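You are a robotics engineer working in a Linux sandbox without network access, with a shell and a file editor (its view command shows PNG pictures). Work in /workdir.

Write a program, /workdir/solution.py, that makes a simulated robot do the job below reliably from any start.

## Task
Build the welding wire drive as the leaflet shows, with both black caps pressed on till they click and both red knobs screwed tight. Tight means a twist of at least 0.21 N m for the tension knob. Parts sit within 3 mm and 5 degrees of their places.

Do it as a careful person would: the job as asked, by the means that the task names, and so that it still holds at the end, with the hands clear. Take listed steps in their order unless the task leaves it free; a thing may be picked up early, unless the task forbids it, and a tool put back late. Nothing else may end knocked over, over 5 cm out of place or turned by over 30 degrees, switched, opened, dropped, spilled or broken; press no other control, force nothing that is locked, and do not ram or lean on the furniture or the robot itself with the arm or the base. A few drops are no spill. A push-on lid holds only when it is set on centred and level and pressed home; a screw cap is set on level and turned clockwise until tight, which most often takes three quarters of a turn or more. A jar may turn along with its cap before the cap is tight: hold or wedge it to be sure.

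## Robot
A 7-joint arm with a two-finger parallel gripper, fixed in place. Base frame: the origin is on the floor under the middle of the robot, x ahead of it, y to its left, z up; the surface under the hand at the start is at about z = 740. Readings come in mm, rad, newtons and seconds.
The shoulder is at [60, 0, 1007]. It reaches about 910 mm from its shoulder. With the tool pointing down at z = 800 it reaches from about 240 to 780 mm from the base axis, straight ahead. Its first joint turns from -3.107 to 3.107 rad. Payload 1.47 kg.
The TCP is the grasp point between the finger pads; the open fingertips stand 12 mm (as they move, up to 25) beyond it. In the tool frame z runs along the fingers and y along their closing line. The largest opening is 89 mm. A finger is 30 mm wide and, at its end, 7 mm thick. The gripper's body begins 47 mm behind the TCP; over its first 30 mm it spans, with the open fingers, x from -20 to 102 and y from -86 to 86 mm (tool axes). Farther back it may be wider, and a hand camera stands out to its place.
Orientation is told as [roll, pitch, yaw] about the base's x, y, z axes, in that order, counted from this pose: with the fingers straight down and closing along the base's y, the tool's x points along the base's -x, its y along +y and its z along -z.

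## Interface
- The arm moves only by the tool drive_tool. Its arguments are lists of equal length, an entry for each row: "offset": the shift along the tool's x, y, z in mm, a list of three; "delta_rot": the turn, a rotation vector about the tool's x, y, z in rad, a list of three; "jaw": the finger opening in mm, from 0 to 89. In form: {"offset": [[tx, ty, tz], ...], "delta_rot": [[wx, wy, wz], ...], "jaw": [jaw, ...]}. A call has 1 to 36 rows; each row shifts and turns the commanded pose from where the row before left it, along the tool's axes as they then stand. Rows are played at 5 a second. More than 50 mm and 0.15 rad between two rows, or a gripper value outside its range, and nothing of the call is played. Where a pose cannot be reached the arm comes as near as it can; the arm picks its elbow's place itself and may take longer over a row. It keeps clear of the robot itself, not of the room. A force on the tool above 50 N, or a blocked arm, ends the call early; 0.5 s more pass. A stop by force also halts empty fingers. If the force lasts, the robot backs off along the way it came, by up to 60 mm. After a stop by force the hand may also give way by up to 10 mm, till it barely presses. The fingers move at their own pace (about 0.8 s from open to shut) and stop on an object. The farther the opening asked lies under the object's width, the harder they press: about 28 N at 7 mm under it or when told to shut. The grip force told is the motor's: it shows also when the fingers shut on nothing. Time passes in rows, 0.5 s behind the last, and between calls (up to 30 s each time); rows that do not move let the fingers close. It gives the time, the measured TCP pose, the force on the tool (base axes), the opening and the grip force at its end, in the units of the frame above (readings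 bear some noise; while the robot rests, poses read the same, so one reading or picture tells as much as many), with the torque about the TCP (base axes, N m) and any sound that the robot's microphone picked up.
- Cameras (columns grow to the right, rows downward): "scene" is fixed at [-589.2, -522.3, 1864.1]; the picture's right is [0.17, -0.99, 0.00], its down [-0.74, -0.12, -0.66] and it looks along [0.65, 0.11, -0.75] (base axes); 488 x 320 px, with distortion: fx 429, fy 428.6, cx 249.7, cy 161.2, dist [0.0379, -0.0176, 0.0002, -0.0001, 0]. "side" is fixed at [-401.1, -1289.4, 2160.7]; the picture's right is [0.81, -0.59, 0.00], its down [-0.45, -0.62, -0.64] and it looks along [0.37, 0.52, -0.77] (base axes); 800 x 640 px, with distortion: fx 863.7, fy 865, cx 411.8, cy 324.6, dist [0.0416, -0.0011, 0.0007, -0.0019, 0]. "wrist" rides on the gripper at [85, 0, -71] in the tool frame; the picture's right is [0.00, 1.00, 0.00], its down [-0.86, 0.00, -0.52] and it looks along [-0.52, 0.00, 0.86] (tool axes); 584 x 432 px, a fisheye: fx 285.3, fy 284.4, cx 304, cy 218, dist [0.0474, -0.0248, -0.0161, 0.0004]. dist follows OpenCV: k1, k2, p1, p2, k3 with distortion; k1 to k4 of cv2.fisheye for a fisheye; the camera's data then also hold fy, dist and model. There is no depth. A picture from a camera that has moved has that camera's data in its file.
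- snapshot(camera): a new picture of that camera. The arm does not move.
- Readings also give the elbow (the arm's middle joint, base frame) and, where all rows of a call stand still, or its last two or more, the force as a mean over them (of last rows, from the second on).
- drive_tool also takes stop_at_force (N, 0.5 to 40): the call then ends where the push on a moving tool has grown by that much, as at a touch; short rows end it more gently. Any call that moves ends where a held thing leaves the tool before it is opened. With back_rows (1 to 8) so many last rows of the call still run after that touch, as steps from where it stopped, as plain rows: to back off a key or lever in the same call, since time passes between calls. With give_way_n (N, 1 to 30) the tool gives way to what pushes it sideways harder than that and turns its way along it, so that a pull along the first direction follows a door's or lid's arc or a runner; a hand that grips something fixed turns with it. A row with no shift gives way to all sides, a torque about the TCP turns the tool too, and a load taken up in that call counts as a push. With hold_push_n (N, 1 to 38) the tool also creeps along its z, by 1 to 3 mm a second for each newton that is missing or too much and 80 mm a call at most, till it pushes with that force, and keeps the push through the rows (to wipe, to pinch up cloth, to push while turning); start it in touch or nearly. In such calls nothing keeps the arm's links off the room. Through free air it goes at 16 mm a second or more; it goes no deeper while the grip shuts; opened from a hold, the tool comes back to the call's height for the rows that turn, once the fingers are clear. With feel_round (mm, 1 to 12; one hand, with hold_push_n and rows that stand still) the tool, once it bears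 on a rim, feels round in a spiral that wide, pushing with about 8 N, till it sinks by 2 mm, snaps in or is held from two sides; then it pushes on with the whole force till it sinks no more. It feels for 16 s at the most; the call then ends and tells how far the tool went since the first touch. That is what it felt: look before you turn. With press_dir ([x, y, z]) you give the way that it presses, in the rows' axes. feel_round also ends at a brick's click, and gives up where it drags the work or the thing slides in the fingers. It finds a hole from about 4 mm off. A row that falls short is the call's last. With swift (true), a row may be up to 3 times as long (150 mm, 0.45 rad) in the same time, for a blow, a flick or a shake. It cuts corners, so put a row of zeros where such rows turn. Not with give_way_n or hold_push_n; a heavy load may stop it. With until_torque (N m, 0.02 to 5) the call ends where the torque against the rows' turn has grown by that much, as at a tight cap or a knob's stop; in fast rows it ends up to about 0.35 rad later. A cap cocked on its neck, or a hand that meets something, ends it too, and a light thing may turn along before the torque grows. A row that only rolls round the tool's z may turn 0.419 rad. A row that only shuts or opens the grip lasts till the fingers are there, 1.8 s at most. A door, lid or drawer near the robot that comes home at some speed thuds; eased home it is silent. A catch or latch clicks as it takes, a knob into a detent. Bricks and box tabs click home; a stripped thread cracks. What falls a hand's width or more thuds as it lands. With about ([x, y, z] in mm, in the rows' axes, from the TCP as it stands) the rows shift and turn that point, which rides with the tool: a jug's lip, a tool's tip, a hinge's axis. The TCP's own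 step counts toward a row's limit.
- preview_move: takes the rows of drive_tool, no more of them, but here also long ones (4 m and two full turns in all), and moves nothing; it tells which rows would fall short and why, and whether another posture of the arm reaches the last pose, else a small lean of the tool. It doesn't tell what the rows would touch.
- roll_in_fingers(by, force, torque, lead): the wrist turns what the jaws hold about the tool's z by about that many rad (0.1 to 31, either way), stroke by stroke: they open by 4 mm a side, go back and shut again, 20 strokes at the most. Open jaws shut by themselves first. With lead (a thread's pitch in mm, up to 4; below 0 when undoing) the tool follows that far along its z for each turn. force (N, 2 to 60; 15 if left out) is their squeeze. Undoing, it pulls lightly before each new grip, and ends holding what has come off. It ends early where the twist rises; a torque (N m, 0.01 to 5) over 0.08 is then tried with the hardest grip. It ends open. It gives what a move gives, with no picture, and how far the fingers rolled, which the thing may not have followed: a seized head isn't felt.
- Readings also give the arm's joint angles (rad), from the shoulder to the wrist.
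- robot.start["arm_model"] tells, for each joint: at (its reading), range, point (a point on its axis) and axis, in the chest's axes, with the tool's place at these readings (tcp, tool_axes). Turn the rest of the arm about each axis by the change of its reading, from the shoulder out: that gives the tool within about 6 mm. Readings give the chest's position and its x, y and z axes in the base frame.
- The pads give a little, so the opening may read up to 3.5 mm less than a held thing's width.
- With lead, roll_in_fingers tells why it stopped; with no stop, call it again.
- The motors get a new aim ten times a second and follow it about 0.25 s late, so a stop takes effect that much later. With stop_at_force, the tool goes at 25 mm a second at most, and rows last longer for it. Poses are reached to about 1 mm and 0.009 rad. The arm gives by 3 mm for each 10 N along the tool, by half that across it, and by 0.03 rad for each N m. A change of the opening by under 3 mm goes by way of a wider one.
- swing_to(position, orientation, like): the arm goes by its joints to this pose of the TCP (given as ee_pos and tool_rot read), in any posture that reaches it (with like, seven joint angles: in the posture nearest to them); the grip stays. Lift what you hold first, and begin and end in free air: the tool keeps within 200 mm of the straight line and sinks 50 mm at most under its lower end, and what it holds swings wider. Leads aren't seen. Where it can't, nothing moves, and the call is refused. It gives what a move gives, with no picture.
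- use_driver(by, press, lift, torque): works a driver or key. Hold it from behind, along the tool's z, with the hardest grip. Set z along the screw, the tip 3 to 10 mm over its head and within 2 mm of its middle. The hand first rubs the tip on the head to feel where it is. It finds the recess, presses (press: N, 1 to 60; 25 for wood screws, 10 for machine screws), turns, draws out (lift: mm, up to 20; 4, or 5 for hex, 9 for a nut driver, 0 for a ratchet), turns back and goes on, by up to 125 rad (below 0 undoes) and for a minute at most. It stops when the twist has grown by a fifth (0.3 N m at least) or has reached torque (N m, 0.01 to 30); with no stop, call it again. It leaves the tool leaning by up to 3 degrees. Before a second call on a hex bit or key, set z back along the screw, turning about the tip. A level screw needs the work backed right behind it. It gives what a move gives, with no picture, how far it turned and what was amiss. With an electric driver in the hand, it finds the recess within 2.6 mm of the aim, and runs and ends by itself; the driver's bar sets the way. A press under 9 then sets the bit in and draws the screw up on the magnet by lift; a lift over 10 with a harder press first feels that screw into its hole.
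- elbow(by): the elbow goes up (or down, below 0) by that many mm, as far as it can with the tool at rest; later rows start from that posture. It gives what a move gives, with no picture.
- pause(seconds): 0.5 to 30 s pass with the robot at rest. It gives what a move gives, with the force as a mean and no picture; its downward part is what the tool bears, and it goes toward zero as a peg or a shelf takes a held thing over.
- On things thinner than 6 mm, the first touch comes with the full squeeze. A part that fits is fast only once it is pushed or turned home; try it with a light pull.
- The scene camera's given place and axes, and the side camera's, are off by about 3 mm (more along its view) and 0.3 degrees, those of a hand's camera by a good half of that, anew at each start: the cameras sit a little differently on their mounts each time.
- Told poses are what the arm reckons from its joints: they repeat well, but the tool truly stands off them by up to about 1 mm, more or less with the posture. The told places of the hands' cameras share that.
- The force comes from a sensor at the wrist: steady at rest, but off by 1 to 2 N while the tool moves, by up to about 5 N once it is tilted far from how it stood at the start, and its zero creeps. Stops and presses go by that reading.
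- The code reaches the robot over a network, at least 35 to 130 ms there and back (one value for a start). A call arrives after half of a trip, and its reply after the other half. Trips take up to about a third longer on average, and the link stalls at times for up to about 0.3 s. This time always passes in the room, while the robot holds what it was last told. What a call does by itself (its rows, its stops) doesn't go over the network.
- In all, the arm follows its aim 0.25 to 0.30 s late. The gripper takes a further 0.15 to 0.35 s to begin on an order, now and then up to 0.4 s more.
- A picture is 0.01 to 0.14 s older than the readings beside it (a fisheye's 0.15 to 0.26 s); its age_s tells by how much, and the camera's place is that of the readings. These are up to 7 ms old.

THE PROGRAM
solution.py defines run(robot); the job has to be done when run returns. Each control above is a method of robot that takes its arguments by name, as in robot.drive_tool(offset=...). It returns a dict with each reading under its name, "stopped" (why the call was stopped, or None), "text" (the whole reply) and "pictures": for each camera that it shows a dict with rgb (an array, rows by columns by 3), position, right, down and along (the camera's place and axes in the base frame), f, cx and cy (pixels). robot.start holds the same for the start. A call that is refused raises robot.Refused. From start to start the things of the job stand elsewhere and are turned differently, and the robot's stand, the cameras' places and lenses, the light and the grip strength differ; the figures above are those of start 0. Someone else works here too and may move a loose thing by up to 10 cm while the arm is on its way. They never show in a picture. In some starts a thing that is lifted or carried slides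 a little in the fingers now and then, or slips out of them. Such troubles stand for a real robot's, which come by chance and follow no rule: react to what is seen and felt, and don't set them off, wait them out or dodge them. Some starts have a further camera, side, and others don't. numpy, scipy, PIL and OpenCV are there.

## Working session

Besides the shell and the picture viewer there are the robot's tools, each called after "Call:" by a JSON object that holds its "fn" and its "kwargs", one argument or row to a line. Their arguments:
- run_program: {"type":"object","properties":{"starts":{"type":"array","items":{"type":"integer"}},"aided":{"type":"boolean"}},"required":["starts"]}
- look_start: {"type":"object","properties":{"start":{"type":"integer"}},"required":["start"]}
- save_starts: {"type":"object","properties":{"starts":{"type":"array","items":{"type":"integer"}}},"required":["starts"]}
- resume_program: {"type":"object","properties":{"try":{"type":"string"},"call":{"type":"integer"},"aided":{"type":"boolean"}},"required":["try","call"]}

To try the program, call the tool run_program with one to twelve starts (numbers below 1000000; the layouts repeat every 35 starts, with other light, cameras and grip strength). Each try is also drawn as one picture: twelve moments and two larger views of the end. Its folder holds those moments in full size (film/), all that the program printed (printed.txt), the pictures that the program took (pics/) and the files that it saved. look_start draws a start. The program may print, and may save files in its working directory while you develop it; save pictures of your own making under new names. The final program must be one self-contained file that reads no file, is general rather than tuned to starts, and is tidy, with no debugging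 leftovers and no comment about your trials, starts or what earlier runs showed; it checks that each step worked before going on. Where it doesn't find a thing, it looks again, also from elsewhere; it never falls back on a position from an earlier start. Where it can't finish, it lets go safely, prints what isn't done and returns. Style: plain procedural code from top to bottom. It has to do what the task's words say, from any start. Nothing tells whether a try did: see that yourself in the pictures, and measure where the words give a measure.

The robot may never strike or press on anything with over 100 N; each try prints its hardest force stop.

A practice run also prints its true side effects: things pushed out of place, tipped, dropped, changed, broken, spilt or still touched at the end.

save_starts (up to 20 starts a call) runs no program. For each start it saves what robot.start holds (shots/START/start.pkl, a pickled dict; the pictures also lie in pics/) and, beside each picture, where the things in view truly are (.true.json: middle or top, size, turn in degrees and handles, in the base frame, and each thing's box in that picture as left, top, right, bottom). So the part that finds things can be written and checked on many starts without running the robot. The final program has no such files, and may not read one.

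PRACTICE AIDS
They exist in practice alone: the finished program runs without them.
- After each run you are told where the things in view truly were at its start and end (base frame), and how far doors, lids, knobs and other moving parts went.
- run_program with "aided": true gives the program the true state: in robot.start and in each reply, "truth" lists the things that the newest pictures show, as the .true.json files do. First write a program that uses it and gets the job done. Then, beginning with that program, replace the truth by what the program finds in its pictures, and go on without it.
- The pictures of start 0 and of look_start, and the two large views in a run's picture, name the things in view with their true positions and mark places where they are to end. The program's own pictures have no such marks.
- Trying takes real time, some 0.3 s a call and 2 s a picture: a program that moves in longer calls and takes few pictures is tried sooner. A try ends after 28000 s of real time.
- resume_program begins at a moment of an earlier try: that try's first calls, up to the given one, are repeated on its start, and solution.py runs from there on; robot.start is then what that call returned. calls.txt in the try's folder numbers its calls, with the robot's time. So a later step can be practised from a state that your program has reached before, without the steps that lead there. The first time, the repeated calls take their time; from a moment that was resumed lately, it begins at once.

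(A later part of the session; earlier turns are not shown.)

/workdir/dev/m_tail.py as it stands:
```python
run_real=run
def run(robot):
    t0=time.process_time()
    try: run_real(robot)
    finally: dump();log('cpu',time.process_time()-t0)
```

Call:
{"fn": "run_program", "kwargs": {
  "starts": [28,30,32,34,44,56,38,46,59,68],
  "aided": true
}}

```text
start 28: the program ran to its end; ended at 716 s after 227 calls; force stops 0; side effects: none; picture: runs/015_start28/film.png
truly, at the start (base frame, mm): wire drive base middle [452.0, 292.0, 783.0], turned -42.0 degrees; drive pinion middle [425.0, 642.0, 752.0], turned -139.0 degrees; wire guide middle [215.0, 342.0, 757.0], turned -1.0 degrees; roll gear middle [256.0, 424.0, 752.0], turned -62.0 degrees; feed roll middle [303.0, 191.0, 747.0], turned -168.0 degrees; pressure arm middle [592.0, 70.0, 752.0], turned 90.0 degrees; wire guide middle [393.0, 482.0, 757.0], turned 53.0 degrees; roll gear middle [74.0, 501.0, 752.0], turned -23.0 degrees; feed roll middle [135.0, 401.0, 747.0], turned -30.0 degrees; pressure arm middle [433.0, 66.0, 752.0], turned 108.0 degrees; roll cap middle [649.0, 156.0, 748.0], turned 105.0 degrees; tension knob middle [746.0, 75.0, 752.0], turned -85.0 degrees; roll cap middle [554.0, -42.0, 748.0], turned 134.0 degrees; tension knob middle [596.0, -82.0, 752.0], turned -2.0 degrees; leaflet middle [682.0, 397.0, 873.0], turned -44.0 degrees
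truly, at the end (base frame, mm): wire drive base middle [452.0, 291.0, 783.0], turned -42.0 degrees; drive pinion middle [396.0, 249.0, 788.0], turned -160.0 degrees; wire guide middle [351.0, 348.0, 784.0], turned -42.0 degrees; roll gear middle [378.0, 296.0, 788.0], turned -85.0 degrees; feed roll middle [378.0, 295.0, 793.0], turned -178.0 degrees; pressure arm middle [472.0, 265.0, 800.0], turned -42.0 degrees; wire guide middle [425.0, 281.0, 784.0], turned -42.0 degrees; roll gear middle [444.0, 235.0, 788.0], turned -110.0 degrees; feed roll middle [444.0, 235.0, 793.0], turned -47.0 degrees; pressure arm middle [406.0, 326.0, 800.0], turned 137.0 degrees; roll cap middle [444.0, 235.0, 810.0], turned 121.0 degrees; tension knob middle [382.0, 348.0, 824.0], turned -72.0 degrees; roll cap middle [378.0, 296.0, 810.0], turned 180.0 degrees; tension knob middle [496.0, 244.0, 824.0], turned 11.0 degrees; leaflet middle [682.0, 397.0, 873.0], turned -44.0 degrees
The wire drive is built: caps clicked, knobs tight.

start 30: the program ran to its end; ended at 816 s after 265 calls; force stops 0; side effects: none; picture: runs/015_start30/film.png
truly, at the start (base frame, mm): wire drive base middle [588.0, -37.0, 783.0], turned -94.0 degrees; drive pinion middle [677.0, 264.0, 752.0], turned -102.0 degrees; wire guide middle [533.0, 155.0, 757.0], turned 111.0 degrees; roll gear middle [402.0, 165.0, 752.0], turned 32.0 degrees; feed roll middle [387.0, 326.0, 747.0], turned 33.0 degrees; pressure arm middle [434.0, -245.0, 752.0], turned -179.0 degrees; wire guide middle [398.0, 14.0, 757.0], turned 53.0 degrees; roll gear middle [489.0, 406.0, 752.0], turned 79.0 degrees; feed roll middle [509.0, 243.0, 747.0], turned 16.0 degrees; pressure arm middle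 [427.0, -388.0, 752.0], turned -94.0 degrees; roll cap middle [438.0, -154.0, 748.0], turned 169.0 degrees; tension knob middle [503.0, -309.0, 752.0], turned 179.0 degrees; roll cap middle [635.0, -368.0, 748.0], turned 12.0 degrees; tension knob middle [569.0, -287.0, 752.0], turned 174.0 degrees; green plug middle [426.0, -583.0, 749.0], turned 0.0 degrees; red plug middle [498.0, -583.0, 749.0], turned 0.0 degrees
truly, at the end (base frame, mm): wire drive base middle [588.0, -37.0, 783.0], turned -94.0 degrees; drive pinion middle [521.0, -19.0, 788.0], turned -129.0 degrees; wire guide middle [570.0, 78.0, 784.0], turned 85.0 degrees; roll gear middle [546.0, 24.0, 788.0], turned 11.0 degrees; feed roll middle [546.0, 24.0, 793.0], turned -42.0 degrees; pressure arm middle [580.0, -69.0, 800.0], turned 86.0 degrees; wire guide middle [562.0, -22.0, 784.0], turned 86.0 degrees; roll gear middle [539.0, -65.0, 788.0], turned 28.0 degrees; feed roll middle [539.0, -65.0, 793.0], turned -7.0 degrees; pressure arm middle [587.0, 21.0, 800.0], turned 86.0 degrees; roll cap middle [546.0, 24.0, 811.0], turned 179.0 degrees; tension knob middle [589.0, 53.0, 824.0], turned -164.0 degrees; roll cap middle [539.0, -66.0, 810.0], turned 37.0 degrees; tension knob middle [577.0, -101.0, 824.0], turned 164.0 degrees; leaflet middle [864.0, 26.0, 873.0], turned -103.0 degrees
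The wire drive is built: caps clicked, knobs tight.

start 32: the program ran to its end; ended at 744 s after 236 calls; force stops 0; side effects: none; picture: runs/015_start32/film.png
truly, at the start (base frame, mm): wire drive base middle [377.0, 386.0, 783.0], turned 145.0 degrees; drive pinion middle [130.0, 375.0, 752.0], turned 147.0 degrees; wire guide middle [-8.0, 506.0, 757.0], turned -144.0 degrees; roll gear middle [323.0, 740.0, 752.0], turned 103.0 degrees; feed roll middle [208.0, 257.0, 747.0], turned -27.0 degrees; pressure arm middle [497.0, 155.0, 752.0], turned -20.0 degrees; wire guide middle [111.0, 450.0, 757.0], turned 80.0 degrees; roll gear middle [37.0, 712.0, 752.0], turned 138.0 degrees; feed roll middle [151.0, 523.0, 747.0], turned 82.0 degrees; pressure arm middle [699.0, 277.0, 752.0], turned -166.0 degrees; roll cap middle [618.0, 318.0, 748.0], turned 35.0 degrees; tension knob middle [618.0, 228.0, 752.0], turned 25.0 degrees; roll cap middle [393.0, 133.0, 748.0], turned 168.0 degrees; tension knob middle [322.0, 187.0, 752.0], turned 17.0 degrees; leaflet middle [558.0, 571.0, 873.0], turned -46.0 degrees
truly, at the end (base frame, mm): wire drive base middle [377.0, 386.0, 783.0], turned 145.0 degrees; drive pinion middle [427.0, 434.0, 788.0], turned 117.0 degrees; wire guide middle [484.0, 342.0, 784.0], turned 145.0 degrees; roll gear middle [451.0, 390.0, 788.0], turned 63.0 degrees; feed roll middle [451.0, 390.0, 793.0], turned -57.0 degrees; pressure arm middle [354.0, 409.0, 800.0], turned -35.0 degrees; wire guide middle [403.0, 399.0, 784.0], turned -36.0 degrees; roll gear middle [377.0, 443.0, 788.0], turned 101.0 degrees; feed roll middle [378.0, 443.0, 793.0], turned 71.0 degrees; pressure arm middle [428.0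, 357.0, 800.0], turned 144.0 degrees; roll cap middle [377.0, 442.0, 811.0], turned -165.0 degrees; tension knob middle [328.0, 427.0, 824.0], turned 34.0 degrees; roll cap middle [451.0, 390.0, 810.0], turned -169.0 degrees; tension knob middle [453.0, 338.0, 824.0], turned 13.0 degrees; leaflet middle [558.0, 571.0, 873.0], turned -46.0 degrees
The wire drive is built: caps clicked, knobs tight.

start 34: the program ran to its end; ended at 1089 s after 384 calls; force stops 0; side effects: none; picture: runs/015_start34/film.png
truly, at the start (base frame, mm): wire drive base middle [368.0, -354.0, 783.0], turned -137.0 degrees; drive pinion middle [279.0, -216.0, 752.0], turned -162.0 degrees; wire guide middle [580.0, -299.0, 757.0], turned -38.0 degrees; roll gear middle [604.0, -37.0, 752.0], turned -119.0 degrees; feed roll middle [685.0, -207.0, 747.0], turned -179.0 degrees; pressure arm middle [215.0, -267.0, 752.0], turned -66.0 degrees; wire guide middle [347.0, -158.0, 757.0], turned -94.0 degrees; roll gear middle [509.0, -104.0, 752.0], turned -101.0 degrees; feed roll middle [398.0, -43.0, 747.0], turned -108.0 degrees; pressure arm middle [216.0, -536.0, 752.0], turned 160.0 degrees; roll cap middle [128.0, -629.0, 748.0], turned 158.0 degrees; tension knob middle [153.0, -402.0, 752.0], turned 51.0 degrees; roll cap middle [56.0, -482.0, 748.0], turned 24.0 degrees; tension knob middle [196.0, -715.0, 752.0], turned 129.0 degrees; green plug middle [-111.0, -643.0, 749.0], turned -45.0 degrees; red plug middle [-60.0, -694.0, 749.0], turned -45.0 degrees
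truly, at the end (base frame, mm): wire drive base middle [368.0, -354.0, 783.0], turned -137.0 degrees; drive pinion middle [330.0, -295.0, 788.0], turned -165.0 degrees; wire guide middle [432.0, -258.0, 784.0], turned -137.0 degrees; roll gear middle [312.0, -342.0, 788.0], turned -168.0 degrees; feed roll middle [378.0, -280.0, 793.0], turned 125.0 degrees; pressure arm middle [406.0, -311.0, 800.0], turned 43.0 degrees; wire guide middle [359.0, -326.0, 784.0], turned -137.0 degrees; roll gear middle [378.0, -280.0, 788.0], turned -130.0 degrees; feed roll middle [312.0, -342.0, 793.0], turned -128.0 degrees; pressure arm middle [341.0, -372.0, 800.0], turned 43.0 degrees; roll cap middle [312.0, -342.0, 810.0], turned -172.0 degrees; tension knob middle [317.0, -394.0, 824.0], turned 48.0 degrees; roll cap middle [378.0, -280.0, 810.0], turned 72.0 degrees; tension knob middle [429.0, -288.0, 824.0], turned 147.0 degrees; leaflet middle [675.0, -462.0, 873.0], turned -144.0 degrees
The wire drive is built: caps clicked, knobs tight.

start 44: the program ran to its end; ended at 729 s after 219 calls; force stops 0; side effects: none; picture: runs/015_start44/film.png
truly, at the start (base frame, mm): wire drive base middle [421.0, 351.0, 783.0], turned -37.0 degrees; drive pinion middle [247.0, 280.0, 752.0], turned -21.0 degrees; wire guide middle [278.0, 196.0, 757.0], turned 129.0 degrees; roll gear middle [162.0, 331.0, 752.0], turned 91.0 degrees; feed roll middle [422.0, 615.0, 747.0], turned -42.0 degrees; pressure arm middle [355.0, 139.0, 752.0], turned 126.0 degrees; wire guide middle [159.0, 594.0, 757.0], turned -25.0 degrees; roll gear middle [93.0, 421.0, 752.0], turned 83.0 degrees; feed roll middle [14.0, 510.0, 747.0], turned 176.0 degrees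; pressure arm middle [512.0, 86.0, 752.0], turned -167.0 degrees; roll cap middle [603.0, -3.0, 748.0], turned -26.0 degrees; tension knob middle [625.0, -63.0, 752.0], turned 121.0 degrees; roll cap middle [632.0, 268.0, 748.0], turned 126.0 degrees; tension knob middle [642.0, 122.0, 752.0], turned -98.0 degrees
truly, at the end (base frame, mm): wire drive base middle [421.0, 351.0, 783.0], turned -37.0 degrees; drive pinion middle [370.0, 303.0, 788.0], turned -32.0 degrees; wire guide middle [395.0, 337.0, 784.0], turned 143.0 degrees; roll gear middle [419.0, 294.0, 788.0], turned 27.0 degrees; feed roll middle [419.0, 294.0, 793.0], turned -107.0 degrees; pressure arm middle [371.0, 380.0, 800.0], turned 143.0 degrees; wire guide middle [315.0, 397.0, 784.0], turned -36.0 degrees; roll gear middle [347.0, 348.0, 788.0], turned 88.0 degrees; feed roll middle [346.0, 347.0, 793.0], turned 112.0 degrees; pressure arm middle [444.0, 327.0, 800.0], turned 144.0 degrees; roll cap middle [347.0, 348.0, 810.0], turned 26.0 degrees; tension knob middle [346.0, 400.0, 824.0], turned 158.0 degrees; roll cap middle [419.0, 294.0, 810.0], turned 141.0 degrees; tension knob middle [470.0, 308.0, 824.0], turned -96.0 degrees; leaflet middle [680.0, 479.0, 873.0], turned -35.0 degrees
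The wire drive is built: caps clicked, knobs tight.

start 56: the program ran to its end; ended at 927 s after 308 calls; force stops 0; side effects: none; picture: runs/015_start56/film.png
truly, at the start (base frame, mm): wire drive base middle [361.0, 398.0, 783.0], turned -131.0 degrees; drive pinion middle [245.0, 680.0, 752.0], turned 156.0 degrees; wire guide middle [156.0, 605.0, 757.0], turned 110.0 degrees; roll gear middle [132.0, 392.0, 752.0], turned -40.0 degrees; feed roll middle [79.0, 338.0, 747.0], turned 27.0 degrees; pressure arm middle [251.0, 229.0, 752.0], turned 126.0 degrees; wire guide middle [64.0, 433.0, 757.0], turned -59.0 degrees; roll gear middle [161.0, 478.0, 752.0], turned -130.0 degrees; feed roll middle [112.0, 569.0, 747.0], turned 164.0 degrees; pressure arm middle [524.0, 189.0, 752.0], turned -93.0 degrees; roll cap middle [541.0, 9.0, 748.0], turned 106.0 degrees; tension knob middle [409.0, 245.0, 752.0], turned -133.0 degrees; roll cap middle [591.0, -74.0, 748.0], turned 50.0 degrees; tension knob middle [428.0, 95.0, 752.0], turned 106.0 degrees
truly, at the end (base frame, mm): wire drive base middle [361.0, 398.0, 783.0], turned -131.0 degrees; drive pinion middle [318.0, 453.0, 788.0], turned 142.0 degrees; wire guide middle [350.0, 424.0, 784.0], turned -131.0 degrees; roll gear middle [364.0, 472.0, 788.0], turned -79.0 degrees; feed roll middle [304.0, 403.0, 793.0], turned -1.0 degrees; pressure arm middle [395.0, 445.0, 800.0], turned 49.0 degrees; wire guide middle [416.0, 499.0, 784.0], turned 49.0 degrees; roll gear middle [304.0, 404.0, 788.0], turned -150.0 degrees; feed roll middle [364.0, 472.0, 793.0], turned -169.0 degrees; pressure arm middle [335.0, 377.0, 800.0], turned -132.0 degrees; roll cap middle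 [364.0, 472.0, 810.0], turned 162.0 degrees; tension knob middle [314.0, 353.0, 824.0], turned -41.0 degrees; roll cap middle [304.0, 404.0, 810.0], turned 114.0 degrees; tension knob middle [416.0, 468.0, 824.0], turned 115.0 degrees; leaflet middle [606.0, 564.0, 873.0], turned -56.0 degrees
The wire drive is built: caps clicked, knobs tight.

start 38: the program ran to its end; ended at 754 s after 246 calls; force stops 0; side effects: none; picture: runs/015_start38/film.png
truly, at the start (base frame, mm): wire drive base middle [564.0, 256.0, 783.0], turned 136.0 degrees; drive pinion middle [196.0, 483.0, 752.0], turned -164.0 degrees; wire guide middle [293.0, 312.0, 757.0], turned -125.0 degrees; roll gear middle [250.0, 386.0, 752.0], turned -145.0 degrees; feed roll middle [412.0, 174.0, 747.0], turned 60.0 degrees; pressure arm middle [597.0, 7.0, 752.0], turned -45.0 degrees; wire guide middle [577.0, 567.0, 757.0], turned 60.0 degrees; roll gear middle [318.0, 535.0, 752.0], turned -50.0 degrees; feed roll middle [416.0, 544.0, 747.0], turned 72.0 degrees; pressure arm middle [763.0, 81.0, 752.0], turned -151.0 degrees; roll cap middle [780.0, -35.0, 748.0], turned 180.0 degrees; tension knob middle [659.0, 99.0, 752.0], turned -8.0 degrees; roll cap middle [738.0, -83.0, 748.0], turned 116.0 degrees; tension knob middle [682.0, -36.0, 752.0], turned -177.0 degrees
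truly, at the end (base frame, mm): wire drive base middle [564.0, 256.0, 783.0], turned 135.0 degrees; drive pinion middle [621.0, 296.0, 788.0], turned 150.0 degrees; wire guide middle [592.0, 265.0, 784.0], turned -45.0 degrees; roll gear middle [574.0, 312.0, 788.0], turned 152.0 degrees; feed roll middle [637.0, 249.0, 793.0], turned 60.0 degrees; pressure arm middle [545.0, 282.0, 800.0], turned -44.0 degrees; wire guide middle [662.0, 195.0, 784.0], turned -43.0 degrees; roll gear middle [638.0, 249.0, 788.0], turned -75.0 degrees; feed roll middle [574.0, 311.0, 793.0], turned 76.0 degrees; pressure arm middle [610.0, 219.0, 800.0], turned 135.0 degrees; roll cap middle [574.0, 312.0, 810.0], turned -147.0 degrees; tension knob middle [632.0, 197.0, 824.0], turned -9.0 degrees; roll cap middle [638.0, 248.0, 810.0], turned 146.0 degrees; tension knob middle [522.0, 305.0, 824.0], turned -162.0 degrees; leaflet middle [770.0, 409.0, 873.0], turned -51.0 degrees
The wire drive is built: caps clicked, knobs tight.

start 46: the program ran to its end; ended at 869 s after 285 calls; force stops 0; side effects: none; picture: runs/015_start46/film.png
truly, at the start (base frame, mm): wire drive base middle [365.0, 421.0, 783.0], turned -51.0 degrees; drive pinion middle [124.0, 425.0, 752.0], turned -110.0 degrees; wire guide middle [239.0, 651.0, 755.0], turned -129.0 degrees; roll gear middle [53.0, 669.0, 752.0], turned 71.0 degrees; feed roll middle [55.0, 479.0, 747.0], turned 116.0 degrees; pressure arm middle [703.0, 152.0, 752.0], turned 34.0 degrees; wire guide middle [127.0, 585.0, 757.0], turned -170.0 degrees; roll gear middle [-36.0, 570.0, 752.0], turned -71.0 degrees; feed roll middle [260.0, 266.0, 747.0], turned 134.0 degrees; pressure arm middle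 [516.0, 150.0, 752.0], turned 117.0 degrees; roll cap middle [453.0, 103.0, 748.0], turned 53.0 degrees; tension knob middle [396.0, 200.0, 752.0], turned -138.0 degrees; roll cap middle [607.0, 83.0, 748.0], turned -125.0 degrees; tension knob middle [634.0, 235.0, 752.0], turned -59.0 degrees; leaflet middle [501.0, 637.0, 873.0], turned -51.0 degrees
truly, at the end (base frame, mm): wire drive base middle [365.0, 421.0, 783.0], turned -51.0 degrees; drive pinion middle [305.0, 387.0, 788.0], turned -135.0 degrees; wire guide middle [274.0, 491.0, 784.0], turned 129.0 degrees; roll gear middle [350.0, 366.0, 788.0], turned 33.0 degrees; feed roll middle [351.0, 366.0, 793.0], turned 77.0 degrees; pressure arm middle [325.0, 461.0, 800.0], turned 129.0 degrees; wire guide middle [337.0, 414.0, 784.0], turned 129.0 degrees; roll gear middle [293.0, 436.0, 788.0], turned -89.0 degrees; feed roll middle [292.0, 436.0, 793.0], turned 92.0 degrees; pressure arm middle [382.0, 392.0, 800.0], turned -50.0 degrees; roll cap middle [350.0, 366.0, 810.0], turned 92.0 degrees; tension knob middle [304.0, 486.0, 824.0], turned -134.0 degrees; roll cap middle [293.0, 436.0, 810.0], turned -72.0 degrees; tension knob middle [402.0, 367.0, 824.0], turned -73.0 degrees; leaflet middle [501.0, 637.0, 873.0], turned -51.0 degrees
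The wire drive is built: caps clicked, knobs tight.

start 59: the program ran to its end; ended at 782 s after 258 calls; force stops 0; side effects: none; picture: runs/015_start59/film.png
truly, at the start (base frame, mm): wire drive base middle [304.0, -371.0, 783.0], turned -129.0 degrees; drive pinion middle [419.0, -156.0, 752.0], turned -138.0 degrees; wire guide middle [496.0, -28.0, 757.0], turned 91.0 degrees; roll gear middle [385.0, -88.0, 752.0], turned 57.0 degrees; feed roll middle [493.0, 83.0, 747.0], turned 148.0 degrees; pressure arm middle [77.0, -338.0, 752.0], turned -122.0 degrees; wire guide middle [516.0, -306.0, 747.0], turned 50.0 degrees; roll gear middle [272.0, -165.0, 752.0], turned -96.0 degrees; feed roll middle [606.0, -310.0, 747.0], turned 69.0 degrees; pressure arm middle [179.0, -252.0, 752.0], turned -98.0 degrees; roll cap middle [-90.0, -543.0, 748.0], turned -142.0 degrees; tension knob middle [151.0, -560.0, 752.0], turned -103.0 degrees; roll cap middle [109.0, -521.0, 748.0], turned -35.0 degrees; tension knob middle [84.0, -571.0, 752.0], turned 117.0 degrees; green plug middle [-182.0, -643.0, 749.0], turned -45.0 degrees
truly, at the end (base frame, mm): wire drive base middle [304.0, -371.0, 783.0], turned -129.0 degrees; drive pinion middle [259.0, -318.0, 788.0], turned -173.0 degrees; wire guide middle [355.0, -268.0, 784.0], turned 51.0 degrees; roll gear middle [247.0, -366.0, 788.0], turned -6.0 degrees; feed roll middle [304.0, -296.0, 793.0], turned 86.0 degrees; pressure arm middle [279.0, -392.0, 800.0], turned -129.0 degrees; wire guide middle [292.0, -345.0, 784.0], turned 51.0 degrees; roll gear middle [304.0, -297.0, 788.0], turned -109.0 degrees; feed roll middle [248.0, -367.0, 793.0], turned 81.0 degrees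; pressure arm middle [336.0, -322.0, 800.0], turned 51.0 degrees; roll cap middle [247.0, -366.0, 810.0], turned -100.0 degrees; tension knob middle [259.0, -417.0, 824.0], turned -111.0 degrees; roll cap middle [304.0, -297.0, 810.0], turned -4.0 degrees; tension knob middle [356.0, -298.0, 824.0], turned 143.0 degrees; leaflet middle [402.0, -625.0, 873.0], turned -133.0 degrees
The wire drive is built: caps clicked, knobs tight.

start 68: the program ran to its end; ended at 817 s after 275 calls; force stops 0; side effects: none; picture: runs/015_start68/film.png
truly, at the start (base frame, mm): wire drive base middle [650.0, 65.0, 783.0], turned -94.0 degrees; drive pinion middle [494.0, 367.0, 752.0], turned -56.0 degrees; wire guide middle [432.0, 424.0, 757.0], turned 33.0 degrees; roll gear middle [474.0, 143.0, 752.0], turned -144.0 degrees; feed roll middle [402.0, 242.0, 747.0], turned -59.0 degrees; pressure arm middle [578.0, -253.0, 752.0], turned 64.0 degrees; wire guide middle [482.0, 281.0, 757.0], turned -20.0 degrees; roll gear middle [770.0, 508.0, 752.0], turned 153.0 degrees; feed roll middle [554.0, 256.0, 747.0], turned 25.0 degrees; pressure arm middle [459.0, -41.0, 752.0], turned 48.0 degrees; roll cap middle [592.0, -134.0, 748.0], turned -90.0 degrees; tension knob middle [743.0, -251.0, 752.0], turned 146.0 degrees; roll cap middle [447.0, -293.0, 748.0], turned -66.0 degrees; tension knob middle [466.0, -182.0, 752.0], turned -114.0 degrees
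truly, at the end (base frame, mm): wire drive base middle [650.0, 65.0, 783.0], turned -94.0 degrees; drive pinion middle [583.0, 82.0, 788.0], turned -87.0 degrees; wire guide middle [625.0, 79.0, 784.0], turned -94.0 degrees; roll gear middle [607.0, 126.0, 788.0], turned -122.0 degrees; feed roll middle [602.0, 36.0, 793.0], turned -76.0 degrees; pressure arm middle [642.0, 34.0, 800.0], turned -94.0 degrees; wire guide middle [632.0, 179.0, 784.0], turned -93.0 degrees; roll gear middle [602.0, 36.0, 788.0], turned 116.0 degrees; feed roll middle [608.0, 126.0, 793.0], turned -62.0 degrees; pressure arm middle [649.0, 123.0, 800.0], turned 86.0 degrees; roll cap middle [601.0, 36.0, 810.0], turned -27.0 degrees; tension knob middle [650.0, 155.0, 824.0], turned 154.0 degrees; roll cap middle [607.0, 126.0, 810.0], turned -16.0 degrees; tension knob middle [640.0, 1.0, 824.0], turned -113.0 degrees
The wire drive is built: caps clicked, knobs tight.
```

```bash
cd /workdir && python3 dev/rep.py 15 | cut -c1-260 | head -150
```

```text
start28 felt 2 snap 2 tight 2 true worst [1.2 0. ] | 66:pinion:down 144:cap:held[-5.4 -0.   4.6],-3.98
start30 felt 3 snap 2 tight 2 true worst [1.9 0. ] | 31:guide:missing ['drive pinion'] 136:roll:EMPTY
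start32 felt 3 snap 2 tight 2 true worst [2. 0.] | 62:err[-4.  3. -2.] 84:gear:down
start34 felt 2 snap 2 tight 2 true worst [1.3 0. ] | 31:guide:missing ['drive pinion'] 85:pinion:missing ['drive pinion'] 93:pinion:STRAY None 114:pinion:missing ['drive pinion'] 122:pinion:STRAY None 145:pinion:missing ['drive pinion'] 153:pinion:STRAY None 1
start38 felt 4 snap 2 tight 2 true worst [1.4 0. ] | 55:guide:down 166:cap:down
start44 felt 5 snap 2 tight 2 true worst [1.4 0. ] | 110:err[-1. -1. -4.] 133:cap:held[-3.7  0.1  3.5],-4.17
start46 felt 5 snap 2 tight 2 true worst [1.3 0. ] | 59:guide:down 72:guide:EMPTY 102:guide:down 211:cap:held[-4.6  0.   4. ],-3.67
start56 felt 8 snap 2 tight 2 true worst [1.5 0. ] | 31:guide:missing ['drive pinion'] 127:roll:EMPTY 157:roll:DROPPED 159:err[-1. -0. -3.]
start59 felt 1 snap 2 tight 2 true worst [1.2 0. ] | 38:guide:down 141:cap:held[-4.1  0.1  3.8],-4.45 173:arm:DROPPED
start68 felt 3 snap 2 tight 2 true worst [1.2 0. ] | 91:gear:down 147:cap:held[-1.9  0.   3.8],-3.84 167:cap:held[-2.8  0.   4.6],-3.67 194:arm:DROPPED 235:knob:down
```

```bash
cd /workdir; wc dev/m_*.py; cat dev/build.sh
```

```text
  190  1276  9617 dev/m_cam.py
   30   136  2010 dev/m_dev.py
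   64   619  3691 dev/m_head.py
  157   698  6066 dev/m_motion.py
  245  1804 13466 dev/m_plan.py
  358  2461 18699 dev/m_see.py
    5     8   135 dev/m_tail.py
  381  1894 16851 dev/m_task.py
 1430  8896 70535 total
cd /workdir/dev && cat m_head.py m_dev.py m_motion.py m_cam.py m_see.py m_plan.py m_task.py $1 m_tail.py > ../solution.py && python3 -m py_compile ../solution.py
```

```bash
cd /workdir; cat dev/m_head.py dev/m_dev.py dev/m_motion.py dev/m_tail.py
```

```text
import itertools

import cv2
import numpy as np
from scipy.ndimage import gaussian_filter1d
from scipy.spatial.transform import Rotation

UP = np.array([0.0, 0.0, 1.0])
DOWN = np.diag([1.0, -1.0, -1.0])
TOOL_ZERO = np.diag([-1.0, 1.0, -1.0])
CAMERA = np.array([85.0, 0.0, -71.0])
CAMERA_AXES = np.array([[0.0, 1.0, 0.0], [-0.85599, 0.0, -0.517], [-0.517, 0.0, 0.85599]]).T
OPEN = 89.0
TABLE = 740.0
HOVER = 42.0
LEANS = (-0.49, -0.25, 0.0, 0.2, 0.35, 0.5, 0.65, 0.8, 0.92, 1.08)
PLATE_HEIGHT = 36.0
CELL = 3.0
CELLS = 680
WOOD, PALE, DARK, BRASS, RED, TEAL, BLUE, ANY = 1, 2, 4, 8, 16, 32, 64, 127
GREY = PALE | DARK

# Each part is a stack of prisms over its bottom centre: (length, width, bottom, top, end colours,
# side colours, holes). Width 0 means round; a hole is (x, diameter, z).
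SHAPES = {
    "wire guide": [(19.0, 7.0, 0.0, 10.5, BRASS, ANY - WOOD, []),
                   (29.0, 13.7, 10.5, 34.0, BRASS | PALE, BRASS | PALE, [])],
    "drive pinion": [(44.3, 0, 0.0, 9.8, GREY, DARK, [(0, 10.4, 0.0)]),
                     (21.5, 0, 9.8, 24.0, GREY, DARK, [(0, 10.4, 24.0)])],
    "roll gear": [(56.8, 0, 0.0, 9.8, GREY, GREY | WOOD, [(0, 10.7, 0.0)]),
                  (21.2, 0, 9.8, 25.0, GREY, GREY | WOOD, [(0, 10.7, 25.0)])],
    "feed roll": [(39.7, 0, 0.0, 14.2, GREY, ANY, [(0, 22.2, 0.0), (0, 22.2, 14.2)])],
    "roll cap": [(26.3, 0, 0.0, 16.2, GREY, DARK, [(0, 10.6, 0.0)])],
    "pressure arm": [(39.5, 0, 0.0, 13.0, GREY, ANY, []),
                     (85.5, 19.7, 16.5, 24.6, TEAL, TEAL | DARK,
                      [(x, 8.8, z) for x in (-31.9, 0, 31.9) for z in (16.5, 24.6)])],
    "tension knob": [(16.2, 0, 0.0, 8.0, ANY - WOOD, ANY, [(0, 8.5, 0.0)]),
                     (29.3, 0, 8.0, 24.0, RED | PALE, RED, [(0, 8.5, 24.0)])],
    "plug": [(18.0, 0, 0.0, 36.0, ANY - WOOD, ANY - WOOD, [])],
}
COLOURS = {"wire guide": BRASS, "drive pinion": DARK, "roll gear": PALE, "feed roll": GREY, "roll cap": DARK,
           "pressure arm": TEAL, "tension knob": RED, "plug": BRASS | RED | DARK}
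# The tilts, in degrees about its own x and y, at which a part can come to rest.
RESTS = {"wire guide": [(0, 0), (90, 0), (0, 90), (180, 0)], "drive pinion": [(0, 0), (90, 0), (129, 0), (180, 0)],
         "roll gear": [(0, 0), (90, 0), (138, 0), (180, 0)], "feed roll": [(0, 0), (90, 0)],
         "roll cap": [(0, 0), (90, 0)], "pressure arm": [(0, 0), (130, 0), (180, 0), (0, 36)],
         "tension knob": [(0, 0), (51, 0), (90, 0), (180, 0)], "plug": [(90, 0)]}
# Height of the fingertips over the bottom of a part that stands upright.
GRIP_HEIGHTS = {"wire guide": 21.0, "drive pinion": 12.5, "roll gear": 12.5, "feed roll": 3.0, "roll cap": 3.0,
                "pressure arm": 15.3, "tension knob": 10.0}
# The base's frame has its origin in the middle of the plate's top. Prisms: (x, y, length, width, bottom, top).
BASE_PRISMS = [(0, 0, 250, 150, -36, 0), (17.5, 101, 156, 52, -36, 18), (116, 0, 70, 22, 0, 28), (0, -42, 10, 0, 0, 26)]
BASE_PRISMS += [(side * x, y, size, 0, 0, top) for side in (-1, 1)
                for x, y, size, top in ((45, -20.5, 10, 36), (13, 20.5, 13, 41), (77, 20.5, 13, 28), (77, 20.5, 8, 50))]
# The leaflet's steps in their order: the part, and the place of its bottom centre.
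STEPS = [("wire guide", (0.0, 0.0, -9.5)), ("wire guide", (-99.9, 0.0, -9.5)), ("drive pinion", (0.0, -42.1, 0.0))]
STEPS += [(kind, (side * x, y, z)) for kind, x, y, z in (
    ("roll gear", 45.0, -20.45, 0.0), ("feed roll", 45.0, -20.45, 10.0), ("roll cap", 45.0, -20.45, 25.0),
    ("pressure arm", 45.0, 20.5, 11.3), ("tension knob", 77.0, 20.5, 35.8)) for side in (-1, 1)]
THREAD_LENGTH = 8.0
THREAD_PITCH = 1.25
KNOB_TORQUE = 0.3
job = {}

import pickle, time, sys
np.set_printoptions(precision=2,suppress=True,linewidth=200)
LOGF=open('log.txt','w')
def lprint(*a): print(*a,file=LOGF,flush=True)
DEV={'n':0,'pics':[],'v':1}
def log(*a):
    lprint('[%d]'%DEV['n'],*[round(float(x),2) if isinstance(x,(float,np.floating)) else x for x in a])
KNOWN=('time','ee_pos','tool_rot','contact_force','ft_torque','grip_width','gripper_force','joint','elbow','chest','mean force')
def trace(r):
    DEV['n']+=1
    extra=[l for l in r['text'].split('\n') if not l.startswith(KNOWN)]
    extra=[l.replace("the force on the tool changed by as much as was asked; the commanded pose now lies on the row's line, as far along as the tool got",'touch') for l in extra]
    f=sys._getframe(2);names=[]
    while f and f.f_code.co_name!='run' and len(names)<4: names.append(f.f_code.co_name);f=f.f_back
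    lprint('   .',DEV['n'],r['time'],'<'.join(n for n in names if n not in('play','move')),r['ee_pos'],'F',r['contact_force'],'T',r['ft_torque'],'w',r['grip_width'],r['gripper_force'],'q',np.array(r['joint angles']).round(1).tolist(),*extra)
def keep(r):
    p=r['pictures']['wrist'];DEV['truth']=r.get('truth')
    if 'heard' in r['text']: lprint('   . PIC',r['text'])
    DEV['n']+=1
    f=sys._getframe(2)
    DEV['pics'].append(dict(n=DEV['n'],tag=f.f_code.co_name,pic={k:v for k,v in p.items() if k!='rgb'},png=cv2.imencode('.png',np.asarray(p['rgb']))[1],pose=job['pose'].copy(),w=job['reply']['grip_width'],mount=job['mount'].copy(),base=np.copy(job.get('base')),kind=job.get('kind'),truth=r.get('truth'),table=job['table']))
def dump():
    pickle.dump(DEV['pics'],open('log.pkl','wb'))

def show(p):
    s='%s %s up %s sc %.2f sh %.2f'%(p['kind'],middle_of(p).round(1),p['axes'][2].round(1),p.get('score',0),p.get('share',0))
    T=[t for t in DEV.get('truth') or [] if t['name']==p['kind']]
    if T:
        t=min(T,key=lambda t:np.linalg.norm(t['centre']-middle_of(p)));s+=' TRUE %s tilt %s'%((t['centre']-middle_of(p)).round(1),t['tilt'])
    return s
# ---------------------------------------------------------------- poses and motion
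# A pose is (x, y, z, heading, lean_x, lean_y): the TCP, the direction of the hand's camera
# side, and the rotation vector by which the fingers lean away from straight down.

def turn(vector):
    return Rotation.from_rotvec(vector).as_matrix()


def turn_z(angle):
    return turn([0.0, 0.0, angle])


def wrap(angle, period=2 * np.pi):
    return (angle + period / 2) % period - period / 2


def bearing(point):
    return np.arctan2(point[1] - job["shoulder"][1], point[0] - job["shoulder"][0])


def radius(point):
    return np.hypot(point[0] - job["shoulder"][0], point[1] - job["shoulder"][1])


def polar(angle, distance, z):
    return np.r_[job["shoulder"][:2] + distance * np.array([np.cos(angle), np.sin(angle)]), z]


def axes_of(pose):
    return turn([pose[4], pose[5], 0.0]) @ turn_z(pose[3]) @ DOWN


def hand_axes(heading, lean=0.0, toward=0.0):
    """Tool axes with the camera toward heading and the fingertips leaning toward a direction."""
    return turn(lean * np.array([np.sin(toward), -np.cos(toward), 0.0])) @ turn_z(heading) @ DOWN


def pose_of(point, axes):
    """The heading is kept within half a turn of the bearing, as the last joint is."""
    side = np.cross([0.0, 0.0, -1.0], axes[:, 2])
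    size = np.linalg.norm(side)
    lean = side * np.arctan2(size, -axes[2, 2]) / max(size, 1e-9)
    x_axis = turn(-lean) @ axes[:, 0]
    heading = bearing(point) + wrap(np.arctan2(x_axis[1], x_axis[0]) - bearing(point))
    return np.r_[point, heading, lean[:2]]


def shifted(pose, shift):
    return pose + np.r_[shift, 0.0, 0.0, 0.0]


def raised(pose, height):
    return shifted(pose, height * UP)


def tip_length(opening):
    """How far the fingertips stand beyond the TCP; the fingers swing on 55 mm links."""
    return np.sqrt(55.0 ** 2 - (opening / 2 - 9.0) ** 2) - 29.9


def wrist_of(pose):
    outward = turn([pose[4], pose[5], 0.0]) @ turn_z(bearing(pose))[:, 0]
    return pose[:3] - 246.8 * axes_of(pose)[:, 2] - 76.0 * outward


def reach_left(pose):
    """Millimetres by which the arm could stretch, or fold, farther at this pose."""
    wrist = wrist_of(pose)
    return min(648.8 - np.linalg.norm(wrist - job["shoulder"]), radius(wrist) - 110.0 - 130.0 * np.hypot(*pose[4:]))


def backed(pose, distance):
    return shifted(pose, -distance * axes_of(pose)[:, 2])


def note(reply):
    axes = Rotation.from_euler("xyz", reply["tool_rot"]).as_matrix() @ TOOL_ZERO
    job["pose"] = pose_of(np.array(reply["ee_pos"], float), axes)
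    job["force"] = np.array(reply.get("mean force", reply["contact_force"]), float)
    job["reply"] = reply
    sounds = reply["text"].partition("heard:")[2].split("\n")[0]
    if "snap" in sounds or "pop" in sounds:
        job["clicked"] = sounds.rfind("snap") > sounds.rfind("pop")
    trace(reply)#DEV
    return reply


def path_between(start, goal, step=40.0, angle=0.13):
    change = goal - start
    count = int(np.ceil(max(np.linalg.norm(change[:3]) / step, np.linalg.norm(change[3:]) / angle, 1)))
    return [start + change * (i + 1) / count for i in range(count)]


def play(poses, jaws=None, **options):
    """Drive through the poses, a row for each; tells whether all rows were played."""
    jaws = [job["jaw"]] * len(poses) if jaws is None else jaws
    for first in range(0, len(poses), 36):
        way = np.array([job["aim"]] + list(poses[first:first + 36]))
        axes = [axes_of(pose) for pose in way]
        reply = note(job["robot"].drive_tool(
            offset=[(a.T @ step[:3]).tolist() for a, step in zip(axes, np.diff(way, axis=0))],
            delta_rot=[Rotation.from_matrix(a.T @ b).as_rotvec().tolist() for a, b in zip(axes, axes[1:])],
            jaw=[float(jaw) for jaw in jaws[first:first + 36]], **options))
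        job["aim"] = way[-1]
        if "row's line" in (reply["stopped"] or "") and "hold_push_n" not in options:
            line = np.vstack([np.linspace(a, b, 400) for a, b in zip(way, way[1:])])
            job["aim"] = line[np.linalg.norm((line - job["pose"]) * [1, 1, 1, 50, 50, 50], axis=1).argmin()]
        elif reply["stopped"]:
            lose_aim()
        elif "hold_push_n" in options:
            job["aim"][2], job["fixes"] = job["pose"][2], 0
        if reply["stopped"]:
            return False
    return True


def lose_aim():
    """Rows count from the commanded pose, which a call has just changed by itself."""
    job["aim"], job["fixes"] = job["pose"].copy(), 0


def move(goal, step=40.0, angle=0.13, rest=0, **options):
    return play(path_between(job["aim"], goal, step, angle) + [goal] * rest, **options)


def fly(*goals, rest=0):
    """Move through free air; the readings there also tell where the commanded pose truly is."""
    poses = [pose for a, b in zip((job["aim"],) + goals, goals) for pose in path_between(a, b)
             if np.abs(b - a).max() > 1e-3]
    arrived = play((poses or [goals[-1]]) + [goals[-1]] * rest)
    if arrived and np.linalg.norm(job["pose"][:3] - job["aim"][:3]) > 1.3:
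        arrived = play([job["aim"]] * 2)
    if arrived:
        astray = np.linalg.norm(job["pose"][:3] - job["aim"][:3]) > 2
        job["fixes"] = min(job["fixes"] + 1, 2 if astray else 60)
        log('err', (job['pose']-job['aim'])*[1,1,1,1000,1000,1000], job['fixes'])#DEV
        job["aim"] = job["aim"] + (job["pose"] - job["aim"]) / job["fixes"]
    return arrived


def set_jaw(opening):
    job["jaw"] = float(np.clip(opening, 0.0, OPEN))
    play([job["aim"]])
    return job["reply"]["grip_width"]


def swing(goal):
    """Go by the joints into the posture with the elbow up."""
    like = [bearing(goal), 0.0, 0.0, 2.0, 0.0, 1.0, bearing(goal) - goal[3]]
    angles = Rotation.from_matrix(axes_of(goal) @ TOOL_ZERO).as_euler("xyz")
    reply = note(job["robot"].swing_to(position=goal[:3].tolist(), orientation=angles.tolist(),
                                       like=[float(q) for q in like]))
    job["aim"], job["fixes"] = goal.copy(), 20
    if reply["stopped"]:
        lose_aim()


run_real=run
def run(robot):
    t0=time.process_time()
    try: run_real(robot)
    finally: dump();log('cpu',time.process_time()-t0)
```

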